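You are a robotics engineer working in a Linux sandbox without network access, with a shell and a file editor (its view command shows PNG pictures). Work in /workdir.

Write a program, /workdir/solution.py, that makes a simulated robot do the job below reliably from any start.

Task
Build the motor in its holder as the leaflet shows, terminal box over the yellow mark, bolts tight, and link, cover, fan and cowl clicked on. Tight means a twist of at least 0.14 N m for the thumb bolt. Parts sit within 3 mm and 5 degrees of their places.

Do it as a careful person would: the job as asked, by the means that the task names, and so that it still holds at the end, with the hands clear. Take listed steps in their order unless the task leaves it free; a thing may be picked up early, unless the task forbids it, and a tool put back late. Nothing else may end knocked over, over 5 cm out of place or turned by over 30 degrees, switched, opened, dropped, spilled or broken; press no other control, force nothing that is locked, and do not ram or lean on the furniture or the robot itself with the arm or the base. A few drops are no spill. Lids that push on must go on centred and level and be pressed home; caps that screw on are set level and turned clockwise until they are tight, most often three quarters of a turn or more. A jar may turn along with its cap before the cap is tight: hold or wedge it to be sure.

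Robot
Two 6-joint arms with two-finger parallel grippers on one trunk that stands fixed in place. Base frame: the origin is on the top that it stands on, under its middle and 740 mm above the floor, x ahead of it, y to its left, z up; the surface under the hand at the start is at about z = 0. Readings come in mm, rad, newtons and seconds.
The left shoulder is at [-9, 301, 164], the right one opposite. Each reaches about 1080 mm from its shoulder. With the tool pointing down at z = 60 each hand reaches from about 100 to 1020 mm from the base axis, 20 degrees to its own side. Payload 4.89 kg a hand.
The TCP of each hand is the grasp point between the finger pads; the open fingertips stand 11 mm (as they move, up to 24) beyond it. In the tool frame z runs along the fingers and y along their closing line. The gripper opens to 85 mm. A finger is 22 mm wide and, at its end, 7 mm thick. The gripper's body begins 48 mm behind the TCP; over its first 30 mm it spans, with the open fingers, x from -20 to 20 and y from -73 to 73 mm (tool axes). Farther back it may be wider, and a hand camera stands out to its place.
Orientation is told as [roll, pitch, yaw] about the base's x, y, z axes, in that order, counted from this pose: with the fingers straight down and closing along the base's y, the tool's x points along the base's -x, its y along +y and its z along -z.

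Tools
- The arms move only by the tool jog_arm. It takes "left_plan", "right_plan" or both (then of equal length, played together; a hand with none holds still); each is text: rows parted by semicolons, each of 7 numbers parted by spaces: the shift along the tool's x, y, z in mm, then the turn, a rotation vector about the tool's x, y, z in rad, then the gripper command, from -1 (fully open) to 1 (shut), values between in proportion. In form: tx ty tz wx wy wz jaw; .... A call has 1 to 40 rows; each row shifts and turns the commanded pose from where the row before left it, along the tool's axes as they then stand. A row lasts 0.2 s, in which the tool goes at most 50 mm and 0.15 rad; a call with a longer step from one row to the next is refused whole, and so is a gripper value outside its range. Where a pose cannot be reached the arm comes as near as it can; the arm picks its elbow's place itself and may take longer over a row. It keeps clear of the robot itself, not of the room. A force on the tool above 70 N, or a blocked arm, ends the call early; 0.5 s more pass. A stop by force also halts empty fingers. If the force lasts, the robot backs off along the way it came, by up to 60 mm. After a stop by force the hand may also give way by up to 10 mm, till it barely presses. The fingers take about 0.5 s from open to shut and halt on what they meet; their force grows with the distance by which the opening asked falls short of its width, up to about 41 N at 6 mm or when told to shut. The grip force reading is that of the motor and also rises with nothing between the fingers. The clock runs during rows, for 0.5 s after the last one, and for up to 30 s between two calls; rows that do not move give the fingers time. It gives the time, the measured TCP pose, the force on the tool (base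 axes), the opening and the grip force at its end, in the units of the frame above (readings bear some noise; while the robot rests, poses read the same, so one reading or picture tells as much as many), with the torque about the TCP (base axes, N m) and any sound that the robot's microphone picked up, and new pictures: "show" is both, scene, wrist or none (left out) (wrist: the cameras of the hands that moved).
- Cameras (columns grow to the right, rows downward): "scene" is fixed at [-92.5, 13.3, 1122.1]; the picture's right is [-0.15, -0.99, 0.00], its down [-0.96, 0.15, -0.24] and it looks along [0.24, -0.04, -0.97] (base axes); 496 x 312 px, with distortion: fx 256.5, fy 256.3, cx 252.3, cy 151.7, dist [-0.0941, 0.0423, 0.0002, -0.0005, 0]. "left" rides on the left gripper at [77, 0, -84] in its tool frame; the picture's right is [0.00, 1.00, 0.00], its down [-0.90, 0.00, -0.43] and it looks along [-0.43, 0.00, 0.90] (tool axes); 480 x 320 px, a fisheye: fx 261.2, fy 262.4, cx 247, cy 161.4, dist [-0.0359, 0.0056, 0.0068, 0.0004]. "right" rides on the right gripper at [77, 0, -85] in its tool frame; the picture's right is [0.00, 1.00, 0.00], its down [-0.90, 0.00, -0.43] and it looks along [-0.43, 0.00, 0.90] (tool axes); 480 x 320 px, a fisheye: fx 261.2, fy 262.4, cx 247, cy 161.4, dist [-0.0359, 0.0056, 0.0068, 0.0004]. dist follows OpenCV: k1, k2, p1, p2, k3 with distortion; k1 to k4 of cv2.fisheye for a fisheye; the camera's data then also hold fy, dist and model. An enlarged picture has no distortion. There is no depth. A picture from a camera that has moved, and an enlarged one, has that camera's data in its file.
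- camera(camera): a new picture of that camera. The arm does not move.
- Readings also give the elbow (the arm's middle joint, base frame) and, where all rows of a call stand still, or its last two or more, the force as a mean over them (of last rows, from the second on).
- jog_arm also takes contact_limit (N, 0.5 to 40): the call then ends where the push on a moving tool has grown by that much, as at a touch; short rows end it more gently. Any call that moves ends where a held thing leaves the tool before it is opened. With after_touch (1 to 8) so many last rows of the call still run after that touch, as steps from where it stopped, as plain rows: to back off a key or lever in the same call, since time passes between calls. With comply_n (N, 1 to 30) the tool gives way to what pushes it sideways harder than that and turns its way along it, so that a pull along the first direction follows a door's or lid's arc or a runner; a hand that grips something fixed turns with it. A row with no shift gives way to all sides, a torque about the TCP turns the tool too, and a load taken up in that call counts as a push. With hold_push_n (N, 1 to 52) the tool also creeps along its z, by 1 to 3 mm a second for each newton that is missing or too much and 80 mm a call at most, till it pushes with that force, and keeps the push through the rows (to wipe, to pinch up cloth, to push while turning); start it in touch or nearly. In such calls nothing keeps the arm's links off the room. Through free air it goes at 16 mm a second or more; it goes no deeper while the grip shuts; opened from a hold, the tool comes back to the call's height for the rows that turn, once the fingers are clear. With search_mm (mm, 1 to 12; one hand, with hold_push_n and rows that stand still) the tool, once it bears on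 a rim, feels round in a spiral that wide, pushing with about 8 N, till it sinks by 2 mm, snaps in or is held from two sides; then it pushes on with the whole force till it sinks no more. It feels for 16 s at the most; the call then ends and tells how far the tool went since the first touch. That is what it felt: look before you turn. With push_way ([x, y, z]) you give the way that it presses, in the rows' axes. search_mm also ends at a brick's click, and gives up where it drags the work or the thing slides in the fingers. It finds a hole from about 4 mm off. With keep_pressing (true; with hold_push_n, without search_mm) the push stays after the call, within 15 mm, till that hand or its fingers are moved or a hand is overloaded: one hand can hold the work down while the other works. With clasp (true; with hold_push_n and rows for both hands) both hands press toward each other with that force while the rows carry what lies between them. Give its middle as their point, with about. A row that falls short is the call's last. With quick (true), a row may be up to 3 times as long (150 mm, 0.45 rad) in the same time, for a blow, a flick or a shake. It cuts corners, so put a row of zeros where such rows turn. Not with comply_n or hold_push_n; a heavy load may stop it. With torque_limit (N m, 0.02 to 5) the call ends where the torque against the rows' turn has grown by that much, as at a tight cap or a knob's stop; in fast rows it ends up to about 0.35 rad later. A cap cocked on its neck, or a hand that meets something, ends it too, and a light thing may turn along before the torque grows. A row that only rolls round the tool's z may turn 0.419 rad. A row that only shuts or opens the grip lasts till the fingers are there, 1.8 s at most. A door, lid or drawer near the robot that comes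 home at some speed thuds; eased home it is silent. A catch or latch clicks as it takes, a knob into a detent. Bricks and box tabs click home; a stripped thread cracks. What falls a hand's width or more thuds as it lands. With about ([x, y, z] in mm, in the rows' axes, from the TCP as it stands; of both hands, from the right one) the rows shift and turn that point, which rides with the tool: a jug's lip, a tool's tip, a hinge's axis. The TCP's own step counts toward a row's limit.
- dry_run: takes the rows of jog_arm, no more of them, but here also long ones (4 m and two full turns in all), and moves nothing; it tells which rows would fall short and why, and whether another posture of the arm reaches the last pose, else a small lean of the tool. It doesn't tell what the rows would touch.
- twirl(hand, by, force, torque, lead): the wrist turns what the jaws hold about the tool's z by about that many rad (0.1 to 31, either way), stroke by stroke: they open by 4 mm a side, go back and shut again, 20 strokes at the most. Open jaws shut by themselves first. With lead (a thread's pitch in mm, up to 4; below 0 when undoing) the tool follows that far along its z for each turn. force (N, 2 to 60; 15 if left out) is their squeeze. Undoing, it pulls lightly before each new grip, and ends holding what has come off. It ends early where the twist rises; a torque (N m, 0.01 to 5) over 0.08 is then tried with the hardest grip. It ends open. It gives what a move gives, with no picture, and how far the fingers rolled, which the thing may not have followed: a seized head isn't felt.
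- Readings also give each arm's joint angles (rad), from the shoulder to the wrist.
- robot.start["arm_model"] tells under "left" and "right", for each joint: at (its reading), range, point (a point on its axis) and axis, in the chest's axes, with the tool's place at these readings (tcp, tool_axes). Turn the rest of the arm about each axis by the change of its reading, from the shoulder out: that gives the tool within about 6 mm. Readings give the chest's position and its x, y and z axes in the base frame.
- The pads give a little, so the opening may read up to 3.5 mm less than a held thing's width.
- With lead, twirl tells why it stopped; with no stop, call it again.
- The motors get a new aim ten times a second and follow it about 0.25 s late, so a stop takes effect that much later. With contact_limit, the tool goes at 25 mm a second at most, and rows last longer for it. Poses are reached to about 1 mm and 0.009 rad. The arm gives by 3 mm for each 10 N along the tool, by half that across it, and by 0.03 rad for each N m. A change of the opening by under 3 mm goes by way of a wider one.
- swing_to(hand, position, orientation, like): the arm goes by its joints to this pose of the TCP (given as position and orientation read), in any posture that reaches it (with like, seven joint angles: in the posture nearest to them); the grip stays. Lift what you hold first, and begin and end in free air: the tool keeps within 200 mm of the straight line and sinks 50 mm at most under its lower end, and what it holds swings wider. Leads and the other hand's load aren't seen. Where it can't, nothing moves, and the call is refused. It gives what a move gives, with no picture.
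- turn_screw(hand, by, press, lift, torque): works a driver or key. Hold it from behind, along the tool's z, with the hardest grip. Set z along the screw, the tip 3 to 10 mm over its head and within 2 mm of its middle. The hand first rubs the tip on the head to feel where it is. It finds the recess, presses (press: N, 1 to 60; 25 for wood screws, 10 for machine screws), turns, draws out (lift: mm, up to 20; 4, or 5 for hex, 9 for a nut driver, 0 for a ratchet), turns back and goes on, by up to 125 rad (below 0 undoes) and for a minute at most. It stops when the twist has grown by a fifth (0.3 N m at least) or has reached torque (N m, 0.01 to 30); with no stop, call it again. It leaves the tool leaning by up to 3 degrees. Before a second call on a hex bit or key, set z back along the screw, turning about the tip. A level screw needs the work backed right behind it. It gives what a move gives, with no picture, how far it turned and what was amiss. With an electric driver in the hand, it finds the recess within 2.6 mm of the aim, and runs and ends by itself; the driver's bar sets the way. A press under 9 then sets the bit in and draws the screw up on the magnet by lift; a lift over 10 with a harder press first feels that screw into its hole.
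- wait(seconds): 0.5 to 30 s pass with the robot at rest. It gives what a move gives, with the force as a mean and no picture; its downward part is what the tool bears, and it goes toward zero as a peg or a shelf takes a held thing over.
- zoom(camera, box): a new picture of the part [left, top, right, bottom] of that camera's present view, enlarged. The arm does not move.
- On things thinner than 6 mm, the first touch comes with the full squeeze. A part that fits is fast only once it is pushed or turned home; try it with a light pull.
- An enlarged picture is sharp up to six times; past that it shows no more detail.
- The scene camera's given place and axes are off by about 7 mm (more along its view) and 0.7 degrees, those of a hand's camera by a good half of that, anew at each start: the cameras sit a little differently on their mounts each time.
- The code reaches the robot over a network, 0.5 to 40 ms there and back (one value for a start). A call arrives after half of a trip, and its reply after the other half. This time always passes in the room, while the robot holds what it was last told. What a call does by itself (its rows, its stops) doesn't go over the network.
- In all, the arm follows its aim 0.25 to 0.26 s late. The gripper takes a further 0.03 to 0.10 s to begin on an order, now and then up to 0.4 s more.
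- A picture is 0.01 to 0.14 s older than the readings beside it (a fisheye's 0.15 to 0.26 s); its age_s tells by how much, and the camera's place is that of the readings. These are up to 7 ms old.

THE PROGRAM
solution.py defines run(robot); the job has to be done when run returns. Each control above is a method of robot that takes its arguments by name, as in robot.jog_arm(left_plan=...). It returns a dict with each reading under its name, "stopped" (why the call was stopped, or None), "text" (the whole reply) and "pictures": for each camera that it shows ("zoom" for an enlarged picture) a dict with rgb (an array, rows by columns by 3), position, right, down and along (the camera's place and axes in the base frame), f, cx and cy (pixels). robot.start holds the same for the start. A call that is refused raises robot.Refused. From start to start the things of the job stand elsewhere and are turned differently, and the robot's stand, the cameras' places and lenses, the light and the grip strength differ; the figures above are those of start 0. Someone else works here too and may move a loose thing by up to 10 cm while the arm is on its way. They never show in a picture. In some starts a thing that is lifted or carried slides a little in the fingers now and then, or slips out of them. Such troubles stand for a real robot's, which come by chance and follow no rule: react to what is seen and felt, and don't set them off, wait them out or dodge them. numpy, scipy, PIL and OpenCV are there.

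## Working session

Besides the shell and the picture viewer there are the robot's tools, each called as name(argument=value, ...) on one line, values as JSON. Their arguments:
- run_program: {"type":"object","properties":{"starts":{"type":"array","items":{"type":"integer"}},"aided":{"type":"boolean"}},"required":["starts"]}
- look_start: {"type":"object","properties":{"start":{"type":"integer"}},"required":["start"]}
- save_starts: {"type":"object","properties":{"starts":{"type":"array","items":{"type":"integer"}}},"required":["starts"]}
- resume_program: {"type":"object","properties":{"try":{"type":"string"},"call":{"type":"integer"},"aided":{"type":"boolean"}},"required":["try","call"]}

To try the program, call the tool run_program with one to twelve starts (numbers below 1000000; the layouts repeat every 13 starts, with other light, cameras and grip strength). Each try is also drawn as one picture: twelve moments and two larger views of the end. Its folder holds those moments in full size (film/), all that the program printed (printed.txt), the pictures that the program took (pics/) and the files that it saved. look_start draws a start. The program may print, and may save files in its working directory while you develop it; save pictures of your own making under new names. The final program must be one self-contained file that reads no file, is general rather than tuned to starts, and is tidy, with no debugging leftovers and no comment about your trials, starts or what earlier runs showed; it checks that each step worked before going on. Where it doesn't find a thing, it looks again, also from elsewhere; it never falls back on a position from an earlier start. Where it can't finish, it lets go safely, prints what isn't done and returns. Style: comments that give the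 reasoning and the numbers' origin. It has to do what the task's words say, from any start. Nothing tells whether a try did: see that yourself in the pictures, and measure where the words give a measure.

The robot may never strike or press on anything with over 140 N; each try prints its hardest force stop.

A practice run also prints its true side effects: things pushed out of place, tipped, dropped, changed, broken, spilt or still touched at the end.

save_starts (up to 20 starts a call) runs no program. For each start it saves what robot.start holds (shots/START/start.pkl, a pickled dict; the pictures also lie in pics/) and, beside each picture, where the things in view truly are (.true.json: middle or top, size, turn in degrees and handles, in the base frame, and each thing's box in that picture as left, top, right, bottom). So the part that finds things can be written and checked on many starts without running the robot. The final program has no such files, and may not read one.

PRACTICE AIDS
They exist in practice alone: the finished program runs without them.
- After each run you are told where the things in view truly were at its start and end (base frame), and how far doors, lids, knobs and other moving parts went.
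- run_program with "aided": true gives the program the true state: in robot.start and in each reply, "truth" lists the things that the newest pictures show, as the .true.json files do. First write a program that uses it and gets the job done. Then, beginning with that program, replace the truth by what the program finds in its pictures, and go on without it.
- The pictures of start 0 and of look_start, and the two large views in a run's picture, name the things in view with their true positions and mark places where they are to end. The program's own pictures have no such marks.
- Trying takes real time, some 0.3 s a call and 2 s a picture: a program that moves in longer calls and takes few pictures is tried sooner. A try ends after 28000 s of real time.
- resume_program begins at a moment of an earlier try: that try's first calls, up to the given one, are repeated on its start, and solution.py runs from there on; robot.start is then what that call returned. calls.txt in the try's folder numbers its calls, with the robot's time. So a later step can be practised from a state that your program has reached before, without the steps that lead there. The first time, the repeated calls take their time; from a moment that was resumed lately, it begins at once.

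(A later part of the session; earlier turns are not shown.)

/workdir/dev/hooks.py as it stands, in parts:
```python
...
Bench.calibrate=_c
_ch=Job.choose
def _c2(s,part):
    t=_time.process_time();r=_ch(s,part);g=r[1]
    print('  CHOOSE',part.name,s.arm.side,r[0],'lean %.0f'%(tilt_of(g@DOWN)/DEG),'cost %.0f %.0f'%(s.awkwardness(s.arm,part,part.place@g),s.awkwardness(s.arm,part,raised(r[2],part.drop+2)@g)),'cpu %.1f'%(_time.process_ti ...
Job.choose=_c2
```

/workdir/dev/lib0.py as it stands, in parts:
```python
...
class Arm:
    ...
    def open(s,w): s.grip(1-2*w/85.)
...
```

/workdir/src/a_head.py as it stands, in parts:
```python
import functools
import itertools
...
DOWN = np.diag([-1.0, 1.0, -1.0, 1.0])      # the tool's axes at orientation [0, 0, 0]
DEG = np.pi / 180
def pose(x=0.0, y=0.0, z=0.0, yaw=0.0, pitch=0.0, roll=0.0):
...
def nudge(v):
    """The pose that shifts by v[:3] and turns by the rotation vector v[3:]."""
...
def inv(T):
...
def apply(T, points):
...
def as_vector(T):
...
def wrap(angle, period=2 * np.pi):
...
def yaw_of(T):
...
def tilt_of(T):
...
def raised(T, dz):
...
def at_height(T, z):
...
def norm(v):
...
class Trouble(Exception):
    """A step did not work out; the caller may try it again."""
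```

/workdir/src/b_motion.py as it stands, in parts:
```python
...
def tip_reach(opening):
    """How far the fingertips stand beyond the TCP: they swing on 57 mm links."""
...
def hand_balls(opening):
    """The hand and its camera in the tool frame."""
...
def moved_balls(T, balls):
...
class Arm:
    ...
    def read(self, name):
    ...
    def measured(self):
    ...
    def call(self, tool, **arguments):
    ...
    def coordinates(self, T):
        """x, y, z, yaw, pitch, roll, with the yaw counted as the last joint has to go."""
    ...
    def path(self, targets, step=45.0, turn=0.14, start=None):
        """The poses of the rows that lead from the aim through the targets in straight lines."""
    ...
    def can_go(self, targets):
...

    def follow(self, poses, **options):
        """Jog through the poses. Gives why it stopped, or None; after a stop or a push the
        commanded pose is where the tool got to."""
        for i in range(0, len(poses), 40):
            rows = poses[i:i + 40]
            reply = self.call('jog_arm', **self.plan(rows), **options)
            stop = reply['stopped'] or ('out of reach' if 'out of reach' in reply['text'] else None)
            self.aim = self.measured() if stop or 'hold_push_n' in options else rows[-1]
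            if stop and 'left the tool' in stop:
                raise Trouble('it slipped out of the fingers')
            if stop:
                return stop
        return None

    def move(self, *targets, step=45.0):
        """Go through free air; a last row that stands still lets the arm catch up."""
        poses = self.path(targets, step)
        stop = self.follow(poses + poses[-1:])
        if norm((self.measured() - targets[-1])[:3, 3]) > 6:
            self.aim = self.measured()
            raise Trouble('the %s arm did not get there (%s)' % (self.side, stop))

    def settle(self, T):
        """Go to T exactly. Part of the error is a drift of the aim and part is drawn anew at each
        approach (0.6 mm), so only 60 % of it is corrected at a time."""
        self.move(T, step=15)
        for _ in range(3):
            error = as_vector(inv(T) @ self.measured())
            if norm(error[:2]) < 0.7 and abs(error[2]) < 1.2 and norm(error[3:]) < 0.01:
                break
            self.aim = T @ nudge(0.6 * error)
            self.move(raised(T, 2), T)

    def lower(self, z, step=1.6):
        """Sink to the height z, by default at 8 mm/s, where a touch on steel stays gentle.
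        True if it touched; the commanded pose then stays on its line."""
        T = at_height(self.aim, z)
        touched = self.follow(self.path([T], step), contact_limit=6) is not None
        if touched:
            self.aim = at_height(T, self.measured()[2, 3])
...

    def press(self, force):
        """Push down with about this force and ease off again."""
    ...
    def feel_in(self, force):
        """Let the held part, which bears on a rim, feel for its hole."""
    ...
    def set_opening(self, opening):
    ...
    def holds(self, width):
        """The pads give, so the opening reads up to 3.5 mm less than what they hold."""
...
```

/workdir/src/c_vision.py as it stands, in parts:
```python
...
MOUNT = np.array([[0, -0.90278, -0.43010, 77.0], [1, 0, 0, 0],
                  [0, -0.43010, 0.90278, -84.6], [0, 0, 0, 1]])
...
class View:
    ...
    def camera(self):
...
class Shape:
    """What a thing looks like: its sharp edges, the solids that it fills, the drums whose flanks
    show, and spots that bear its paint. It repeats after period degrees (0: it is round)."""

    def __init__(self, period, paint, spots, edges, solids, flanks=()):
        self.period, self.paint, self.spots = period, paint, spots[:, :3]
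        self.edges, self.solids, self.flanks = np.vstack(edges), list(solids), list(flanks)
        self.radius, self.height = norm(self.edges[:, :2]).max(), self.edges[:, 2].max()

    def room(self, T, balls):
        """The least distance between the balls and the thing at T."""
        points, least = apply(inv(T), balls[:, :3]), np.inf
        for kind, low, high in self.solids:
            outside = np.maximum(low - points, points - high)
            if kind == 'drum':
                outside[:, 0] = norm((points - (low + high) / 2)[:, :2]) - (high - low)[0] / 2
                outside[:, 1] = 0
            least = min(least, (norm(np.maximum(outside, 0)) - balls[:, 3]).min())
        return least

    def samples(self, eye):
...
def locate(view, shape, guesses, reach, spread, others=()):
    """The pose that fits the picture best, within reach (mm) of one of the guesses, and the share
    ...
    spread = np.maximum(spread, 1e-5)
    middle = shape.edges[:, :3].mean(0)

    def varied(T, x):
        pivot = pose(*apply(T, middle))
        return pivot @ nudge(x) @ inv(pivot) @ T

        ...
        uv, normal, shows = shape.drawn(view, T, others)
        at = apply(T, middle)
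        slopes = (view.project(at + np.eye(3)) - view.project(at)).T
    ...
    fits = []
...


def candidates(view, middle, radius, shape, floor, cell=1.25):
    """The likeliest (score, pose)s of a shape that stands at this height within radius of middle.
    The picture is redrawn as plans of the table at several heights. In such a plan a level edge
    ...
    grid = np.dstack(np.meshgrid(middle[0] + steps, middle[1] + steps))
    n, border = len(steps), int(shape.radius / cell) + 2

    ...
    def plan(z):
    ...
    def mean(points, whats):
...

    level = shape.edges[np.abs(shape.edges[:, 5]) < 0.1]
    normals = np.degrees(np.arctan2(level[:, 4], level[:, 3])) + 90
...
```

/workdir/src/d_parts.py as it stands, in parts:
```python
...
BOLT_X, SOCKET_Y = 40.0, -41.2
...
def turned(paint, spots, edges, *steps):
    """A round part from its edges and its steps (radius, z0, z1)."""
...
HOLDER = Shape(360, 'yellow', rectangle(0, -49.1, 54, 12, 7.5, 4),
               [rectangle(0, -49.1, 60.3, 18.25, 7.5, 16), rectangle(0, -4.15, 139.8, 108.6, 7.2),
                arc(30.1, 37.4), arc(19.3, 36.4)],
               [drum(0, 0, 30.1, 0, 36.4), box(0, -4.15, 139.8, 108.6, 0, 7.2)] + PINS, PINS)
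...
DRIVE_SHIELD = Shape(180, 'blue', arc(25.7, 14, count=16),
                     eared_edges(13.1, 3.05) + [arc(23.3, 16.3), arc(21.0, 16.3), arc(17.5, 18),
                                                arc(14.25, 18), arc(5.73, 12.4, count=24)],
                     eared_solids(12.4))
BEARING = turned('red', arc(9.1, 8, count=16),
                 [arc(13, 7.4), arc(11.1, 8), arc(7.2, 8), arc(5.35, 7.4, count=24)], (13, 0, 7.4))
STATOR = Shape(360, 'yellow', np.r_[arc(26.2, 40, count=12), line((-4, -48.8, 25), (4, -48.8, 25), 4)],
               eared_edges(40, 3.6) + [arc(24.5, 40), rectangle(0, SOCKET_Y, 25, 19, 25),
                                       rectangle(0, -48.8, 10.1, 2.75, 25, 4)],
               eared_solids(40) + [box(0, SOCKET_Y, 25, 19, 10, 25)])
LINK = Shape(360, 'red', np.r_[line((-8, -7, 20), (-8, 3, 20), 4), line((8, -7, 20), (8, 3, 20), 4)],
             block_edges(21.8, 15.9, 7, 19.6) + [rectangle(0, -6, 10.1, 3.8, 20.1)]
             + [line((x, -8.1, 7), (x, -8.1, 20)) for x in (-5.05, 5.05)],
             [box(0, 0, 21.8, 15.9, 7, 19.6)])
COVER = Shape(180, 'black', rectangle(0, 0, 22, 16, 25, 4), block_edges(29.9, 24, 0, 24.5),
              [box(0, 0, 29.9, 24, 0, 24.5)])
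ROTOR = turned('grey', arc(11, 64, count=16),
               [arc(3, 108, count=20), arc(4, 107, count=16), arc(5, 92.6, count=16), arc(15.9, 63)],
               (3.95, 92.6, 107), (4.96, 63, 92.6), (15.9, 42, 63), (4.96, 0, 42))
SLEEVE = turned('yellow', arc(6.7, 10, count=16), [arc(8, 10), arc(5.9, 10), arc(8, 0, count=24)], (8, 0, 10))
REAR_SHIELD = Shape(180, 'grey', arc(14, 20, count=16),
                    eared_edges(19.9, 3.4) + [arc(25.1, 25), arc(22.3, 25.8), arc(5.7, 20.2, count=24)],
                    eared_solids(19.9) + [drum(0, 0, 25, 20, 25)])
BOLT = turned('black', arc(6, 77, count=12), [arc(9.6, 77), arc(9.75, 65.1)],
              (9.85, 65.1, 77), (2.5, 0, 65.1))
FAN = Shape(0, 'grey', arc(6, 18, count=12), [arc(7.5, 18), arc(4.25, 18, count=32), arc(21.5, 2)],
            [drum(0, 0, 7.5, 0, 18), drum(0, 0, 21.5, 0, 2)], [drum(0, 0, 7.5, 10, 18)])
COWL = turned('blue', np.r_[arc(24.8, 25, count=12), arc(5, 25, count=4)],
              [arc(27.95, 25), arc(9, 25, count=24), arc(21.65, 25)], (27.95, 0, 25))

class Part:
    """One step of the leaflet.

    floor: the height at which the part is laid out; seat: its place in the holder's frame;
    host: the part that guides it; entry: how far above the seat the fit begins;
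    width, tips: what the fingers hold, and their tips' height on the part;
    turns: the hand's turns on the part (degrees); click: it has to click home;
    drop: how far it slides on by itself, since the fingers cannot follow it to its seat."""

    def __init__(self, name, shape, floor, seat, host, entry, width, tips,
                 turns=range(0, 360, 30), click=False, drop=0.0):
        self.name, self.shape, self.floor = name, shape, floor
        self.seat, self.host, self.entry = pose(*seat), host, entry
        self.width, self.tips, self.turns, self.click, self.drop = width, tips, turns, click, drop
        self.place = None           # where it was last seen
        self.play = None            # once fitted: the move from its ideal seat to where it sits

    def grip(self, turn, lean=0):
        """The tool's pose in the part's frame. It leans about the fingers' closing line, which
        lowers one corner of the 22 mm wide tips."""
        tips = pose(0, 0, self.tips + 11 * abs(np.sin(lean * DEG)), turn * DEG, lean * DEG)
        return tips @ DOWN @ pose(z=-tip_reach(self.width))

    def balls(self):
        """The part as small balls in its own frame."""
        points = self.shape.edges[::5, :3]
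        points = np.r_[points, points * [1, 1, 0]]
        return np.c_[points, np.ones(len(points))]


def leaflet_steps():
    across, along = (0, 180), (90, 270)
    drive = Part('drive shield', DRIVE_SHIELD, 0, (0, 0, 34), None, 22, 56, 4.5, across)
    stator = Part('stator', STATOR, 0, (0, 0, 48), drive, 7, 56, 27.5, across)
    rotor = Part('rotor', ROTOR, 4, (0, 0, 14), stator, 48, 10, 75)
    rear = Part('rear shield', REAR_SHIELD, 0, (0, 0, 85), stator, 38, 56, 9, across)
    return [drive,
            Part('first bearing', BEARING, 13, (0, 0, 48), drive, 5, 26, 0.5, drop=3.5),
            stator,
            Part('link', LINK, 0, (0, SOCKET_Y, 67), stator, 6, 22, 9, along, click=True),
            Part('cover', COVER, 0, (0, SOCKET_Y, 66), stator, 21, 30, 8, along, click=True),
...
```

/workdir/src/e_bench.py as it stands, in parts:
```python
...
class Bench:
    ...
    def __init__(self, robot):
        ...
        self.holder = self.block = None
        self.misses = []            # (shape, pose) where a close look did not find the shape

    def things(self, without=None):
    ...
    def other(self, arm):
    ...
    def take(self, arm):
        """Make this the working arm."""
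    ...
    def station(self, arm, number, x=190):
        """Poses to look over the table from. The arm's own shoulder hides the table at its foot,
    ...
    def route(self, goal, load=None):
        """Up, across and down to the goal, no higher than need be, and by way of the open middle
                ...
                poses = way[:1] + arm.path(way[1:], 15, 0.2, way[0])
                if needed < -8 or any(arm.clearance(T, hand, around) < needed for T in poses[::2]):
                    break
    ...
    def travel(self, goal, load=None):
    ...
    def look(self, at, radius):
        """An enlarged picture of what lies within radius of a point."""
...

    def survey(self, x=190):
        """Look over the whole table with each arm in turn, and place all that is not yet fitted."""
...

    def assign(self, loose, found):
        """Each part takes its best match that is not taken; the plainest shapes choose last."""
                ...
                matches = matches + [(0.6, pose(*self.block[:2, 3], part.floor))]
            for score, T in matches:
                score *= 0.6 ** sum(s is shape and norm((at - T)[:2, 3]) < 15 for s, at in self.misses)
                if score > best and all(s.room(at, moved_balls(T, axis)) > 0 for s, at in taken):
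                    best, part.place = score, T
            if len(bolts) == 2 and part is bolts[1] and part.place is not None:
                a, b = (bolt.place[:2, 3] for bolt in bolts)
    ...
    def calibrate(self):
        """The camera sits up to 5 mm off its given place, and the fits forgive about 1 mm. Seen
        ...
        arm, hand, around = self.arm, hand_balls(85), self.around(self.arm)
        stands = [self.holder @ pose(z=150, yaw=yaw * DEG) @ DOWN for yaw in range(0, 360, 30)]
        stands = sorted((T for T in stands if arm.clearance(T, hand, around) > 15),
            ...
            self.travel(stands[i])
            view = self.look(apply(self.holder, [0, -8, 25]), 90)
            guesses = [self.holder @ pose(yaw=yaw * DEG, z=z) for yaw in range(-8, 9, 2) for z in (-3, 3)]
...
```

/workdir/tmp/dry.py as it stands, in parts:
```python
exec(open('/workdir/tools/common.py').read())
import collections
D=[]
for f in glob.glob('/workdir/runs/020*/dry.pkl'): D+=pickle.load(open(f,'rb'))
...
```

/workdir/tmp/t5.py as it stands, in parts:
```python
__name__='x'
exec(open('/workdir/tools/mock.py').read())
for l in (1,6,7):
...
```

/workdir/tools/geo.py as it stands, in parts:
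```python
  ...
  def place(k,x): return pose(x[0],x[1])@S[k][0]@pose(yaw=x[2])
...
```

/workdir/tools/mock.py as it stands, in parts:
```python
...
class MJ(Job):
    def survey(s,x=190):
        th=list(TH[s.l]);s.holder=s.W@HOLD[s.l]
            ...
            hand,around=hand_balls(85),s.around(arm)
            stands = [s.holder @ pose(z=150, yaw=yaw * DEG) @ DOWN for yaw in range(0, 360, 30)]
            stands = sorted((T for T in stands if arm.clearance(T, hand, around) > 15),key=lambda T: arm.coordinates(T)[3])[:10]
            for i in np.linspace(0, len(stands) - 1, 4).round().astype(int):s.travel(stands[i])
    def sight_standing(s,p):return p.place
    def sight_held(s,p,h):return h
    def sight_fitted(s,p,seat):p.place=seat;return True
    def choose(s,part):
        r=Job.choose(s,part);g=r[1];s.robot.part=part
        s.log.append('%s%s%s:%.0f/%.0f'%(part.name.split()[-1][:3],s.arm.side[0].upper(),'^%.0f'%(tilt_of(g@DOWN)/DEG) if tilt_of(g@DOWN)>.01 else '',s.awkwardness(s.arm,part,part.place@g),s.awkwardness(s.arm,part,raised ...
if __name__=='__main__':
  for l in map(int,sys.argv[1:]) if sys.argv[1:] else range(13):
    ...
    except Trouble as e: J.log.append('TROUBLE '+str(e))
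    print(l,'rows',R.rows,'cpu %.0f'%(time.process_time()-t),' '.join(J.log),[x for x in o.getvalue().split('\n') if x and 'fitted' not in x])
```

```bash
cd /workdir; python - <<'E'
s=open('src/b_motion.py').read()
old=s[s.index("    def follow(self"):s.index("    def lower(self")]
new='''    def follow(self, poses, **options):
        """Jog through the poses. Gives why it stopped, or None; after a stop or a push the
        commanded pose is where the tool got to."""
        for i in range(0, len(poses), 40):
            rows = poses[i:i + 40]
            reply = self.call('jog_arm', **self.plan(rows), **options)
            stop = reply['stopped'] or ('out of reach' if 'out of reach' in reply['text'] else None)
            self.aim = self.measured() if stop or 'hold_push_n' in options else rows[-1]
            if stop:
                return stop
        return None

    def move(self, *targets, step=45.0):
        """Go through free air. The arm misses by more after a long last row, so that is split up."""
        poses = self.path(targets, step)
        before = ([self.aim] + poses)[-2]
        stop = self.follow(poses[:-1] + self.path(poses[-1:], 15, start=before) + poses[-1:])
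        if norm((self.measured() - targets[-1])[:3, 3]) > (4 if stop else 15):
            self.aim = self.measured()
            raise Trouble(stop or 'the %s arm did not get there' % self.side)

    def settle(self, T):
        """Go to T exactly. Part of the error stays from move to move and part is drawn anew at
        each approach (0.6 mm), so only 70 % of it is corrected at a time."""
        self.move(T, step=15)
        for _ in range(4):
            error = as_vector(inv(T) @ self.measured())
            if norm(error[:2]) < 0.7 and abs(error[2]) < 1.2 and norm(error[3:]) < 0.01:
                break
            self.aim = T @ nudge(0.7 * error)
            self.move(raised(T, 2), T)

'''
s=s.replace(old,new)
open('src/b_motion.py','w').write(s)

s=open('src/c_vision.py').read()
s=s.replace('''    show, and spots that bear its paint. It repeats after period degrees (0: it is round)."""

    def __init__(self, period, paint, spots, edges, solids, flanks=()):
        self.period, self.paint, self.spots = period, paint, spots[:, :3]
        self.edges, self.solids, self.flanks = np.vstack(edges), list(solids), list(flanks)
        self.radius, self.height = norm(self.edges[:, :2]).max(), self.edges[:, 2].max()
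''','''    show, and spots that bear its paint. It repeats after period degrees (0: it is round)."""

    def __init__(self, period, paint, spots, edges, solids, flanks=()):
        self.period, self.paint, self.spots = period, paint, spots[:, :3]
        self.edges, self.solids, self.flanks = np.vstack(edges), list(solids), list(flanks)
        self.radius, self.height = norm(self.edges[:, :2]).max(), self.edges[:, 2].max()
        self.middle = self.edges[:, :3].mean(0)

    def top(self, T):
        return apply(T, self.edges[:, :3])[:, 2].max()

    def turnings(self, T, step):
        """T turned about the vertical through the middle, to each yaw that looks different."""
        pivot = pose(*apply(T, self.middle))
        period = 360 if tilt_of(T) > 20 * DEG else self.period
        return [pivot @ pose(yaw=yaw * DEG) @ inv(pivot) @ T
                for yaw in range(-period // 2, period // 2 or 1, step)]
''')
s=s.replace('''    middle = shape.edges[:, :3].mean(0)

    def varied(T, x):
        pivot = pose(*apply(T, middle))''','''
    def varied(T, x):
        pivot = pose(*apply(T, shape.middle))''').replace("at = apply(T, middle)","at = apply(T, shape.middle)")
s=s.replace('''def candidates(view, middle, radius, shape, floor, cell=1.25):
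    """The likeliest (score, pose)s of a shape that stands at this height within radius of middle.''','''def candidates(view, middle, radius, shape, rest, cell=1.25):
    """The likeliest (score, pose)s of a shape that rests like this within radius of middle.''')
s=s.replace("n, border = len(steps), int(shape.radius / cell) + 2","n, border = len(steps), 100")
old=s[s.index("    level = shape.edges[np.abs"):]
new='''    samples = shape.samples(apply(inv(rest), [0, 0, 1e4]))
    level = samples[np.abs(samples[:, 3:] @ rest[2, :3]) < 0.3]
    poses, scores = shape.turnings(rest, 10), []
    for T in poses:
        tangents = level[:, 3:] @ T[:2, :3].T
        normals = np.degrees(np.arctan2(tangents[:, 0], -tangents[:, 1]))
        edges = mean(apply(T, level[:, :3]), np.round(normals / 15) % 12 * 15)
        scores.append(edges * (mean(apply(T, shape.spots), itertools.repeat(shape.paint)) + 0.1))
    best, which = np.max(scores, axis=0), np.argmax(scores, axis=0)
    peaks = np.argwhere((best == cv2.dilate(best, np.ones((21, 21)))) & (best > 0.05))
    peaks = sorted(map(tuple, peaks), key=lambda peak: -best[peak])[:3]
    return [(best[peak], pose(*grid[peak]) @ poses[which[peak]]) for peak in peaks]


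'''
s=s.replace(old,new)
open('src/c_vision.py','w').write(s)

s=open('src/d_parts.py').read()
s=s[:s.index("class Part")]+'''class Part:
    """One step of the leaflet.

    floor: the height at which the part is laid out; seat: its place in the holder's frame;
    host: the part that guides it; entry: how far above the seat the fit begins;
    widths: what the fingers hold at each turn of the hand on the part (degrees);
    tips: how far down the part the fingertips may come; click: it has to click home;
    drop: how far it slides on by itself, since the fingers cannot follow it to its seat;
    topples: pitch and roll (degrees) of the ways in which it may lie after a fall."""

    def __init__(self, name, shape, floor, seat, host, entry, widths, tips, click=False, drop=0, topples=()):
        self.name, self.shape, self.floor = name, shape, floor
        self.seat, self.host, self.entry = pose(*seat), host, entry
        self.widths, self.tips, self.click, self.drop, self.topples = widths, tips, click, drop, topples
        self.place = None           # where it was last seen
        self.tried = []             # (arm, turn) of the grips tried on it
        self.play = None            # once fitted: the move from its ideal seat to where it sits

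    def rests(self):
        """How it may be resting at the origin: as laid out, or anyhow once a hand has gone for it."""
        rests = [pose(z=self.floor)]
        for pitch, roll in self.topples if self.tried else ():
            R = pose(pitch=pitch * DEG, roll=roll * DEG)
            lowest = apply(R, self.shape.edges[:, :3])[:, 2].min()
            rests.append(pose(*-apply(R, self.shape.middle)[:2], -lowest) @ R)
        return rests

    def grip(self, turn, lean=0):
        """The tool's pose in the part's frame. It leans about the fingers' closing line, which
        lowers one corner of the 22 mm wide tips."""
        tips = pose(0, 0, self.tips + 11 * abs(np.sin(lean * DEG)), turn * DEG, lean * DEG)
        return tips @ DOWN @ pose(z=-tip_reach(self.widths[turn]))

    def balls(self):
        """The part as small balls in its own frame."""
        points = self.shape.edges[::5, :3]
        points = np.r_[points, points * [1, 1, 0]]
        return np.c_[points, np.ones(len(points))]


def leaflet_steps():
    def round_about(width):
        return dict.fromkeys(range(0, 360, 30), width)

    between_ears = dict.fromkeys((0, 30, 150, 180, 210, 330), 56)
    flat, sides = [(0, 0)], [(90, 0), (0, 90), (-90, 0), (0, -90)]
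    drive = Part('drive shield', DRIVE_SHIELD, 0, (0, 0, 34), None, 22, between_ears, 4.5)
    stator = Part('stator', STATOR, 0, (0, 0, 48), drive, 7, between_ears, 27.5)
    rotor = Part('rotor', ROTOR, 4, (0, 0, 14), stator, 48, round_about(10), 75, topples=[(90, 0), (75, 0)])
    rear = Part('rear shield', REAR_SHIELD, 0, (0, 0, 85), stator, 38, between_ears, 7)
    return [drive,
            Part('first bearing', BEARING, 13, (0, 0, 48), drive, 5, round_about(26), 0.5, drop=3.5, topples=flat),
            stator,
            Part('link', LINK, 0, (0, SOCKET_Y, 67), stator, 6, {0: 16, 90: 22, 180: 16, 270: 22}, 9,
                 click=True, topples=sides),
            Part('cover', COVER, 0, (0, SOCKET_Y, 66), stator, 21, {0: 24, 90: 30, 180: 24, 270: 30}, 6,
                 click=True, topples=sides[:2]),
            rotor,
            Part('sleeve', SLEEVE, 13, (0, 0, 78), rotor, 45, round_about(16), -2, drop=8, topples=flat + sides[:1]),
            Part('second bearing', BEARING, 13, (0, 0, 88), rotor, 35, round_about(26), -2, drop=2, topples=flat),
            rear,
            Part('first bolt', BOLT, 4, (-BOLT_X, 0, 47), rear, 59, round_about(20), 64, topples=[(84, 0)]),
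            Part('second bolt', BOLT, 4, (BOLT_X, 0, 47), rear, 59, round_about(20), 64, topples=[(84, 0)]),
            Part('fan', FAN, 0, (0, 0, 106), rear, 17, round_about(15), 10.5, click=True),
            Part('cowl', COWL, 0, (0, 0, 104.5), rear, 22, round_about(56), 6, click=True)]


'''
open('src/d_parts.py','w').write(s)

s=open('src/e_bench.py').read()
s=s.replace("if needed < -8 or any(","if needed < -40 or any(")
old=s[s.index("    def survey(self"):s.index("    def assign(self")]
new='''    def survey(self):
        """Look over the whole table with each arm in turn, each time from a somewhat different
        place, and find all that is not yet fitted."""
        x, loose = next(self.station_xs), [p for p in self.parts if p.play is None]
        rests = {p.shape: p.rests() for p in reversed(loose)}
        found = {shape: [] for shape in rests}
        first = self.arm or self.arms[0]
        for arm in first, self.other(first):
            self.take(arm)
            holders = [(0.4, self.holder)]      # the holder scores over 0.6, anything else about 0.3
            for number in (0, 1):
                self.travel(self.station(arm, number, x))
                for middle_x in (70, 310):
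                    middle = [middle_x, arm.aim[1, 3] - 60 * arm.sign, 0]
                    view = self.look(middle, 200)
                    for shape in rests:
                        found[shape] += [c for rest in rests[shape] for c in candidates(view, middle, 230, shape, rest)]
                    if self.holder is None:
                        holders += candidates(view, middle, 230, HOLDER, pose())
            self.holder = max(holders, key=lambda c: c[0])[1]
            if self.holder is not None and arm.mount is MOUNT:
                self.calibrate()
        if first.mount is MOUNT:
            raise Trouble('the holder was not in view')
        self.assign(loose, found)

'''
s=s.replace(old,new)
s=s.replace("        self.misses = [] ","        self.station_xs = itertools.cycle((190, 230, 170))\n        self.misses = [] ")
s=s.replace("""            for score, T in matches:
                score *= 0.6 ** sum(s is shape and norm((at - T)[:2, 3]) < 15 for s, at in self.misses)
                if score > best and all(s.room(at, moved_balls(T, axis)) > 0 for s, at in taken):
                    best, part.place = score, T
""","""            matches = [m for m in matches if all(s.room(at, moved_balls(m[1], axis)) > 0 for s, at in taken)]
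            if part.tried:                                      # it may have fallen into the motor
                matches.append((0.25, self.holder @ part.seat))
            for score, T in matches:
                score *= 0.6 ** sum(s is shape and norm(apply(at - T, shape.middle)[:2]) < 20 for s, at in self.misses)
                if score > best:
                    best, part.place = score, T
""")
old=s[s.index("        stands = [self.holder @ pose(z=150"):s.index("            view = self.look(apply(self.holder, [0, -8")]
new='''        stands = [[self.holder @ pose(yaw=yaw * DEG) @ pose(x, 0, z) @ DOWN for x, z in ((0, 130), (40, 160))]
                  for yaw in range(0, 360, 30)]
        stands = sorted((pair for pair in stands if all(arm.clearance(T, hand, around) > 15 for T in pair)),
                        key=lambda pair: arm.coordinates(pair[0])[3])[:10]
        if len(stands) < 4:
            raise Trouble('the %s arm has no room over the holder' % arm.side)
        seen = []
        for i in range(4):
            self.travel(stands[round(i * (len(stands) - 1) / 3)][i % 2])
'''
s=s.replace(old,new)
open('src/e_bench.py','w').write(s)
h=open('src/a_head.py').read()
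h=h.replace("import functools","import collections\nimport functools")
open('src/a_head.py','w').write(h)
E
cat > src/f_job.py <<'E'
# ---------------------------------------------------------------------------
# The job
# ---------------------------------------------------------------------------

# One way to handle a part. grip: the tool's pose in the part's frame; target: where the part is
# put; final: the target is its seat, not a place on the table where it is to be gripped anew.
Handling = collections.namedtuple('Handling', 'arm turn width grip target final')


class Job(Bench):

    def __init__(self, robot):
        super().__init__(robot)
        self.vacant = []            # places on the table that big parts have left
        self.tight = False

    def seat(self, part):
        """Where the part has to go: its ideal seat, moved along with its host where they meet."""
        ideal = self.holder @ part.seat
        if part.host is None:
            return ideal
        mouth = part.host.play @ raised(ideal, part.entry)
        return pose(*mouth[:2, 3], ideal[2, 3], yaw_of(mouth))

    # Choosing a grip

    def near_leaflet(self, balls):
        """How far the balls reach into where the leaflet may stand: 170 mm or more behind the
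        holder, leaning back by 35 degrees."""
        _, y, z = apply(inv(self.holder), balls[:, :3]).T
        return max((y - 0.7 * z + 1.2 * balls[:, 3]).max() - 160, 0)

    def awkwardness(self, arm, part, T, width):
        """A cost for having the open hand at T, and for the way down to it."""
        hand, around = hand_balls(width + 12), self.around(arm)
        clearance = min(arm.clearance(raised(T, dz), hand, around) for dz in (0, 50, 100))
        if clearance < -5:
            return np.inf
        room = self.room(T, hand, part)
        return (max(35 - clearance, 0) ** 2 / 8 + 4 * max(15 - room, 0) + 1000 * (room < 1)
                + self.near_leaflet(moved_balls(T, hand)))

    def handlings(self, part, targets, final):
        """The ways to bring the part from its place to one of the targets, each with a cost."""
        costs, ways = {}, []

        def cost_at(arm, T, width):
            key = arm, width, (np.round(T, 2) + 0.0).tobytes()
            if key not in costs:
                costs[key] = self.awkwardness(arm, part, T, width)
            return costs[key]

        for lean, arm, (turn, width) in itertools.product((0, 12, -12, 24, -24, 45, -45), self.arms,
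                                                          part.widths.items()):
            cost = 5 * abs(lean) + 25 * (arm is not self.arm) + 30 * part.tried.count((arm, turn))
            pick = part.place @ part.grip(turn, lean)
            if any(way[0] < cost - 120 for way in ways) or abs(pick[2, 1]) > 0.3 or pick[2, 2] > -0.6:
                continue
            # The fingertips' corners stay 1.5 mm over the table.
            corners = [[x, y * (width / 2 + 12), tip_reach(width)] for x in (-11, 11) for y in (-1, 1)]
            pick = raised(pick, max(1.5 - apply(pick, corners)[:, 2].min(), 0))
            grip, cost = inv(part.place) @ pick, cost + cost_at(arm, pick, width)
            for target, spin in itertools.product(targets if cost < np.inf else (),
                                                  range(0, 360, (part.shape.period or 30) if final else 45)):
                target = target @ pose(yaw=spin * DEG)
                to_put = cost_at(arm, raised(target, part.drop + 5) @ grip, width)
                if to_put < 1000:
                    turning = np.abs(np.diff([arm.coordinates(T)[3] for T in (arm.aim, pick, target @ grip)]))
                    ways.append((cost + to_put + turning.sum(), Handling(arm, turn, width, grip, target, final)))
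        return ways

    def choose(self, part):
        """The best handling that dry_run agrees to. If a part is hard to get at, or lies so that no
        grip suits its seat, it is first stood on a free place, turned as it will be fitted."""
        seat = self.seat(part)
        ways = self.handlings(part, [seat], True)
        if part.shape.height < 50 and not any(cost < 200 for cost, _ in ways):
            spots = [pose(*xy, 0, yaw_of(seat)) for xy in self.vacant]
            spots = [T for T in spots if self.room(T, np.array([[0, 0, 10, 35]]), part) > 0
                     and norm((T - part.place)[:3, 3]) > 5]
            ways += [(cost + 150, way) for cost, way in self.handlings(part, spots, False)
                     if abs(wrap(yaw_of(way.target) - yaw_of(seat), np.pi)) < 1]
        for _, way in sorted(ways, key=lambda way: way[0])[:60]:
            self.take(way.arm)
            way.arm.opening = way.width + 12
            try:
                routes = [self.route(self.above(part, T, way)) + [T @ way.grip] for T in (part.place, way.target)]
            except Trouble:
                continue
            if all(way.arm.can_go(route) for route in routes):
                part.tried.append((way.arm, way.turn))
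                return way
        raise Trouble('neither hand can get at it')

    def above(self, part, T, way):
        """The tool over the part at T, with a good view of it past the fingers."""
        tool = at_height(T @ way.grip, max(part.shape.top(T) + 45, 72))
        while self.room(tool, hand_balls(way.width + 12)) < 14:
            tool = raised(tool, 10)
        return tool

    # Seeing a part

    def look_at(self, part, T, reach):
        shape = part.shape
        return self.look(apply(T, [0, 0, 0.65 * shape.height]), max(shape.radius, 0.45 * shape.height) + reach + 4)

    def match(self, view, part, guesses, reach, shift, lift, tilt=0.0, turn=0.0):
        """The part's pose in a close picture, and the share of its edges met. A true match gives
        0.55 to 0.95. The last four arguments tell how far the pose may change in each way."""
        upright_and_round = not part.shape.period and tilt_of(guesses[0]) < 20 * DEG
        spread = [shift, shift, lift, tilt, tilt, 0 if upright_and_round else turn]
        return locate(view, part.shape, guesses, reach, spread, self.things(part))

    def sight_loose(self, part):
        """Where exactly the part is, or None if it is not near the place where it was last seen."""
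        shape, fallen = part.shape, len(part.tried) > 1
        reach = 25 if fallen else 14
        view = self.look_at(part, part.place, reach)
        T, share = self.match(view, part, shape.turnings(part.place, 6), reach, 5, 0, turn=0.1)
        if fallen:
            for rest in part.rests():
                guesses = shape.turnings(pose(*apply(part.place, shape.middle)[:2]) @ rest, 6)
                T, share = max((T, share), self.match(view, part, guesses, reach, 5, 0, turn=0.1), key=lambda m: m[1])
            # It may have come to lie on something.
            free, better = self.match(view, part, [raised(T, dz) for dz in (0, 4, 8)], 8, 5, 5, 0.2, 0.1)
            if better > share + 0.1:
                T, share = free, better
        return T if share > 0.45 else None

    def sight_held(self, part, held):
        """The part's pose in the tool frame as the hand's camera sees it, or None."""
        view = self.look_at(part, self.arm.measured() @ held, 6)
        T, share = self.match(view, part, [view.tool @ held], 3, 2, 2, 0.05, 0.03)
        return inv(view.tool) @ T if share > 0.4 else None

    def sight_slid(self, part, seen):
        """Like sight_held, for a part that may have slid since it was seen. Its weight draws it
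        straight down, so any other move has to fit the picture clearly better."""
        view = self.look_at(part, self.arm.measured() @ seen, 8)
        guesses = [raised(view.tool @ seen, -dz) for dz in (0, 3, 6, 9)]
        T, share = self.match(view, part, guesses, 1, 0, 4)
        free, better = self.match(view, part, guesses, 6, 2, 2, 0.1, 0.03)
        if better > share + 0.15:
            T, share = free, better
        return inv(view.tool) @ T if share > 0.35 else seen

    def sight_fitted(self, part, seat):
        """Look at a part that has been let go in its seat. True if it sits as it should."""
        view = self.look_at(part, seat, 8)
        T, share = self.match(view, part, [raised(seat, dz) for dz in (0, 3, 6, 10)], 6, 2, 2, 0.03, 0.03)
        if share < 0.4:
            # A part that the fingers took all the way was felt to get there.
            part.place = None if part.drop else seat
            return not part.drop
        part.place, high = T, (T - seat)[2, 3]
        limit = 0.5 if part.drop else 1.0       # of the task's 3 mm and 5 degrees
        if abs(high) > 3 * limit or tilt_of(T) > 5 * DEG * limit:
            return False
        # Distance is what one picture tells least well, so take the height from the seat.
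        ray = apply(T, [0, 0, part.shape.height]) - view.camera[:3, 3]
        part.place = pose(*(-high * ray / ray[2])) @ T
        return True

    # Handling a part

    def check_hold(self, way):
        if not self.arm.holds(way.width):
            raise Trouble('it is not in the fingers (%.1f mm)' % self.arm.width())

    def pick(self, part, way):
        """Grip the part and lift it off its pin or out of its hole. Gives its pose in the tool
        frame, and that pose as seen."""
        arm, T = self.arm, part.place @ way.grip
        arm.settle(at_height(T, part.shape.top(part.place) + 30))
        if arm.lower(T[2, 3], step=3) and arm.aim[2, 3] > T[2, 3] + 4:
            raise Trouble('the fingers met something')
        arm.set_opening(0)
        self.check_hold(way)
        # The fingers centre the part and turn it square; along their faces it stays where it was.
        held = inv(way.grip)
        held[[0, 2], 3] = (inv(arm.measured()) @ part.place)[[0, 2], 3]
        seen = self.sight_held(part, held)
        arm.move(raised(arm.aim, 40), step=12)
        self.check_hold(way)
        return held, seen

    def insert(self, part, way, held, seen):
        """Bring the held part to its seat; it is there when it has sunk far enough (and clicked)."""
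        arm, force = self.arm, 18 if part.click else 8       # the catches take at 6 to 12 N
        arm.heard = ''
        for _ in range(3):
            self.travel(raised(way.target, part.entry + 18) @ inv(held), (part, held))
            self.check_hold(way)
            if seen is not None:
                now = self.sight_slid(part, seen)
                held, seen = now @ inv(seen) @ held, now
            home = way.target @ inv(held)
            deep_enough = home[2, 3] + part.drop + 2.5
            arm.settle(raised(home, part.entry + 4))
            arm.lower(home[2, 3] - 4)
            arm.press(force)
            self.check_hold(way)
            if arm.aim[2, 3] > deep_enough and 'snap' not in arm.heard:
                arm.feel_in(force + 2)
            if 'snap' in arm.heard if part.click else arm.aim[2, 3] < deep_enough:
                return
            arm.move(at_height(arm.aim, home[2, 3] + part.entry + 18), step=6)
        raise Trouble('it would not go in')

    def set_down(self, part, place, held):
        arm, T = self.arm, place @ inv(held)
        self.travel(raised(T, 50), (part, held))
        arm.settle(raised(T, 36))
        arm.lower(T[2, 3] - 4)
        part.place = place

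    def let_go(self, width):
        """Open a little, and rise until there is room to open wide."""
        arm, swept = self.arm, np.vstack([hand_balls(opening) for opening in range(10, 86, 15)])
        arm.set_opening(width + 10)
        T = raised(arm.aim, 30)
        while self.room(T, swept) < 14:
            T = raised(T, 5)
        arm.move(T, step=20)
        arm.set_opening(85)

    def carry(self, part, way):
        """Pick the part up and put it where the handling says. If that fails while it is held, it
        is put back. If it fell, it is looked for first under the hand."""
        arm, origin = self.arm, part.place
        try:
            held, seen = self.pick(part, way)
            if way.final:
                self.insert(part, way, held, seen)
                part.place = way.target
            else:
                self.set_down(part, way.target, held)
        except Trouble:
            if arm.holds(way.width):
                self.set_down(part, origin, inv(way.grip))
            else:
                below = [T for T in (origin, way.target) if norm((T @ way.grip - arm.aim)[:2, 3]) < 20]
                part.place = below[0] if below else None
            raise
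        finally:
            self.let_go(way.width)
        if part.shape.radius > 40 and origin[2, 3] < 1:
            self.vacant.append(origin[:2, 3])

    def tamp(self, part, seat):
        """Press a ring that has stuck aslant down with the fingertips, on both sides of the shaft."""
        arm = self.arm
        arm.opening = 13
        T = pose(*apply(seat, [0, 0, part.shape.height + tip_reach(13)]), yaw_of(arm.aim @ DOWN)) @ DOWN
        arm.settle(at_height(T, arm.aim[2, 3] + 10))
        arm.lower(T[2, 3] - 3)
        arm.press(10)
        self.let_go(3)

    def attempt(self, part):
        """One go at a part. True once it is fitted."""
        if part.place is None:
            self.survey()
        if part.place is None:
            raise Trouble('it is nowhere to be seen')
        way = self.choose(part)
        self.travel(self.above(part, part.place, way))
        expected, part.place = part.place, self.sight_loose(part)
        if part.place is None:
            self.misses.append((part.shape, expected))
            raise Trouble('it is not where it was seen')
        seat = way.target if way.final else self.seat(part)
        in_seat = part.drop and norm((part.place - seat)[:3, 3]) < 5       # too deep for the fingers
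        if not in_seat:
            if norm(as_vector(inv(expected) @ part.place)[3:]) > 15 * DEG:
                return False        # it lies otherwise than the grip was chosen for
            self.carry(part, way)
            if not way.final:
                return False
        seated = self.sight_fitted(part, seat)
        if part.drop and not seated and part.place is not None:
            self.tamp(part, seat)
            seated = self.sight_fitted(part, seat)
        if not (seated or part.click):
            raise Trouble('it does not sit right')
        part.play = part.place @ inv(seat) @ pose(yaw=yaw_of(seat) - yaw_of(self.seat(part)))
        spin = pose(yaw=yaw_of(seat) - yaw_of(self.seat(part)))
        part.play = part.place @ inv(self.holder @ part.seat @ spin)
        return True

    # The bolts

    def over_bolt(self, bolt):
        """Bring the open fingers round the bolt's head, in the middle of the widest turn that the
        hand has room for there, and give that turn. Their tips stay over the rear shield's rim."""
        arm, hand, around = self.arm, hand_balls(30), self.around(self.arm)
        x, y, top = apply(bolt.place, [0, 0, BOLT.height])
        poses = [pose(x, y, top - 7 + tip_reach(20), yaw * DEG) @ DOWN for yaw in range(0, 360, 10)]
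        poses.sort(key=lambda T: arm.coordinates(T)[3])
        runs = itertools.groupby(poses, key=lambda T: arm.clearance(T, hand, around) > 15)
        free = max((list(run) for clear, run in runs if clear), key=len, default=[])
        if len(free) < 12:
            raise Trouble('the %s hand has no room to turn it' % arm.side)
        T = free[len(free) // 2]
        arm.opening = 32
        self.travel(raised(T, 30))
        arm.settle(raised(T, 12))
        if arm.lower(T[2, 3], step=3) and arm.aim[2, 3] > T[2, 3] + 2:
            raise Trouble('the fingers met something')
        return (len(free) - 2) * 10 * DEG

    def run_down(self, bolt):
        """Give the bolt 3.5 of its 4 turns (1 mm each) in long strokes with a light grip."""
        arm, total = self.arm, 3.5 * 2 * np.pi
        strokes = int(np.ceil(total / self.over_bolt(bolt)))
        sweep = total / strokes

        def roll(angle, sink=0.0, **options):
            n = int(np.ceil(abs(angle) / 0.4))
            return arm.follow([arm.aim @ pose(0, 0, sink * i / n, angle * i / n) for i in range(1, n + 1)], **options)

        for stroke in range(strokes):
            roll(-sweep if stroke else -sweep / 2)
            arm.set_opening(15.5)
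            stop = roll(sweep, sweep / (2 * np.pi), torque_limit=0.2)
            arm.set_opening(29)
            if stop:
                break
        self.let_go(20)
        bolt.place = raised(bolt.place, -3.5)

    def tighten(self, bolt):
        """Turn the bolt until it takes 0.2 N m: the 0.14 asked for, and twice the reading's noise
        on top. Gives how far it still turned."""
        arm = self.arm
        self.over_bolt(bolt)
        reply = arm.call('twirl', hand=arm.side, by=9, force=15, torque=0.2, lead=1.0)
        arm.aim = arm.measured()
        self.let_go(20)
        if 'torque asked for' not in (reply['stopped'] or ''):
            raise Trouble('the %s is not tight yet' % bolt.name)
        if not self.sight_fitted(bolt, raised(self.seat(bolt), -4)):
            raise Trouble('the %s has not gone down' % bolt.name)
        return float(reply['fingers rolled'])

    def fasten(self, bolts):
        """One bolt done up alone levers the rear shield out of its seat, so both are run down first.
        Then they are tightened in turn until one of them no longer gives."""
        for bolt in reversed(bolts):
            self.run_down(bolt)
        other_is_tight = False
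        for bolt in bolts * 5:
            try:
                self.tight = abs(self.tighten(bolt)) < 0.3 and other_is_tight
                other_is_tight = True
            except Trouble as trouble:
                print(trouble)
                other_is_tight = False
            if self.tight:
                return
        raise Trouble('the bolts do not get tight')

    # The whole of it

    def fit(self, part):
        for _ in range(10):
            try:
                if self.attempt(part):
                    print('%s: fitted' % part.name)
                    return
            except (Trouble, self.robot.Refused) as trouble:
                print('%s: %s' % (part.name, trouble))
        raise Trouble('the %s could not be fitted' % part.name)

    def build(self):
        bolts = [p for p in self.parts if p.shape is BOLT]
        for part in self.parts:
            self.fit(part)
            if part is bolts[-1]:
                self.fasten(bolts)
                print('bolts: tight')

    def stand_clear(self):
        if self.arm:
            self.arm.follow(self.arm.path([at_height(self.arm.aim, max(self.arm.aim[2, 3], 300))]))


def run(robot):
    job = Job(robot)
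    try:
        job.build()
        print('The motor is built.')
    except (Trouble, robot.Refused) as trouble:
        missing = [p.name for p in job.parts if p.play is None] + ['tightening the bolts'] * (not job.tight)
        print('Stopped: %s. Not done: %s.' % (trouble, ', '.join(missing)))
    job.stand_clear()
E
sed -i '/part.play = part.place @ inv(seat) @ pose/d' src/f_job.py
python - <<'E'
s=open('/workdir/dev/hooks.py').read()
s=s[:s.index("_ch=Job.choose")]+'''_ch=Job.choose
def _c2(s,part):
    t=_time.process_time();w=_ch(s,part);g=w.grip
    print('  CHOOSE',part.name,s.arm.side,w.turn,'' if w.final else 'RELOCATE','lean %.0f'%(tilt_of(g@DOWN)/DEG),'cost %.0f %.0f'%(s.awkwardness(s.arm,part,part.place@g,w.width),s.awkwardness(s.arm,part,raised(w.target,part.drop+5)@g,w.width)),'cpu %.1f'%(_time.process_time()-t));return w
Job.choose=_c2
'''
open('/workdir/dev/hooks.py','w').write(s)
s=open('/workdir/tools/mock.py').read()
s=s.replace("def survey(s,x=190)","def survey(s)").replace("    def sight_standing(s,p):return p.place","    def sight_loose(s,p):return p.place\n    def sight_slid(s,p,h):return h")
s=s[:s.index("    def choose(s,part)")]+'''    def choose(s,part):
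        w=Job.choose(s,part);g=w.grip;s.robot.part=w
        s.log.append('%s%s%s%s:%.0f/%.0f'%(part.name.split()[-1][:3],s.arm.side[0].upper(),'' if w.final else '*','^%.0f'%(tilt_of(g@DOWN)/DEG) if tilt_of(g@DOWN)>.01 else '',s.awkwardness(s.arm,part,part.place@g,w.width),s.awkwardness(s.arm,part,raised(w.target,part.drop+5)@g,w.width)));return w
'''+s[s.index("if __name__"):]
s=s.replace("""            stands = [s.holder @ pose(z=150, yaw=yaw * DEG) @ DOWN for yaw in range(0, 360, 30)]
            stands = sorted((T for T in stands if arm.clearance(T, hand, around) > 15),key=lambda T: arm.coordinates(T)[3])[:10]
            for i in np.linspace(0, len(stands) - 1, 4).round().astype(int):s.travel(stands[i])
""","""            stands = [[s.holder @ pose(yaw=yaw * DEG) @ pose(x, 0, z) @ DOWN for x, z in ((0, 130), (40, 160))] for yaw in range(0, 360, 30)]
            stands = sorted((pair for pair in stands if all(arm.clearance(T, hand, around) > 15 for T in pair)),key=lambda pair: arm.coordinates(pair[0])[3])[:10];s.log.append(str(len(stands)))
            for i in range(4):s.travel(stands[round(i * (len(stands) - 1) / 3)][i % 2])
""").replace("'fitted' not in x","'fitted' not in x and 'tight' not in x")
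open('/workdir/tools/mock.py','w').write(s)
E
export OMP_NUM_THREADS=1 OPENBLAS_NUM_THREADS=1; (timeout 560 python tools/mock.py 0 1 2 3 4 5 6 > tmp/m1.txt & timeout 560 python tools/mock.py 7 8 9 10 11 12 >tmp/m2.txt; wait); cat tmp/m1.txt tmp/m2.txt
```

```text
0 rows 1726 cpu 9 10 10 shiL:0/14 beaR:0/15 staR:0/0 linR*:55/0 linR:0/29 covR:0/22 rotR:0/37 sleR:17/56 beaR:0/37 shiR:0/24 bolR:0/9 bolR:0/9 fanL:0/21 cowL:0/7 []
1 rows 1622 cpu 8 10 10 shiL:0/14 beaR:0/15 staR:0/0 linR:0/29 covR:0/22 rotR:0/37 sleR:0/56 beaR:0/37 shiR:6/24 bolR:0/9 bolR:0/9 fanL:0/21 cowL:2/7 []
2 rows 1707 cpu 9 10 10 shiL:0/14 beaL:23/15 staL:0/0 linR*:86/0 linR:0/29 covR:0/22 rotR:0/37 sleR:27/56 beaR:0/37 shiR^12:3/12 bolR:0/9 bolR:0/9 fanL:0/21 cowL:0/7 []
3 rows 1623 cpu 8 10 10 shiL:9/14 beaR:0/15 staR:0/0 linR:20/29 covR:0/22 rotR:0/37 sleR:0/56 beaR:0/37 shiL:0/24 bolL:0/9 bolL:0/9 fanL:0/21 cowL:0/7 []
4 rows 1626 cpu 9 10 10 shiL:13/14 beaR:0/15 staR:0/0 linR^12:0/32 covR:23/22 rotR:0/37 sleR:0/56 beaR:0/37 shiR^12:0/12 bolR:0/9 bolR:0/9 fanR:0/21 cowL:19/7 []
5 rows 1721 cpu 9 10 10 shiL:0/14 beaR:0/15 staR:0/0 linL:5/29 covR:30/22 rotR:0/37 sleR:0/56 beaR:0/37 shiL:0/24 bolL:0/9 bolL:0/9 fanL:0/21 cowL^12:13/2 []
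6 rows 1702 cpu 10 10 10 shiL^12:0/11 beaR:5/15 staR:0/0 linR:0/29 covR*:101/0 covR:0/22 rotR:0/37 sleR:0/56 beaR:0/37 shiR^12:0/12 bolR:0/9 bolR:0/9 fanL:0/21 cowL:0/7 []
7 rows 1692 cpu 8 10 10 shiR:26/14 beaR:31/15 staR:0/0 linR:26/29 covR*:82/0 covR:0/22 rotR:0/37 sleR:0/56 beaR:0/37 shiR:0/24 bolR:0/9 bolR:0/9 fanR:0/21 cowL:0/7 []
8 rows 1617 cpu 8 10 10 shiR:0/14 beaR:0/15 staR:0/0 linR:102/29 covR:0/22 rotR:0/37 sleR:1/56 beaR:0/37 shiR:0/24 bolR:0/9 bolR:0/9 fanR:0/21 cowL:0/7 []
9 rows 1670 cpu 8 10 10 shiL:0/14 beaR:0/15 staR:0/0 linR:0/29 covR:0/22 rotR:0/37 sleR:0/56 beaR:0/37 shiR:5/24 bolR:0/9 bolR:0/9 fanR:0/21 cowL:25/7 []
10 rows 1629 cpu 8 10 10 shiL:0/14 beaR:0/15 staR:0/0 linR^12:0/32 covR:0/22 rotR:0/37 sleR:0/56 beaR:0/37 shiR:9/24 bolR:0/9 bolR:0/9 fanL:0/21 cowL:67/7 []
11 rows 1688 cpu 8 10 10 shiL:0/14 beaL:0/15 staL:9/0 linL:33/29 covL:0/22 rotL:1/37 sleL^12:0/53 beaL:39/37 shiR:0/24 bolL:0/9 bolR:0/9 fanR:0/21 cowR:0/7 []
12 rows 1656 cpu 8 10 10 shiL:0/14 beaL:0/15 staL:0/0 linR:45/29 covR:0/22 rotR:0/37 sleR:11/56 beaR:0/37 shiR:0/24 bolR:0/9 bolR:0/9 fanL:0/21 cowL:0/7 []
```

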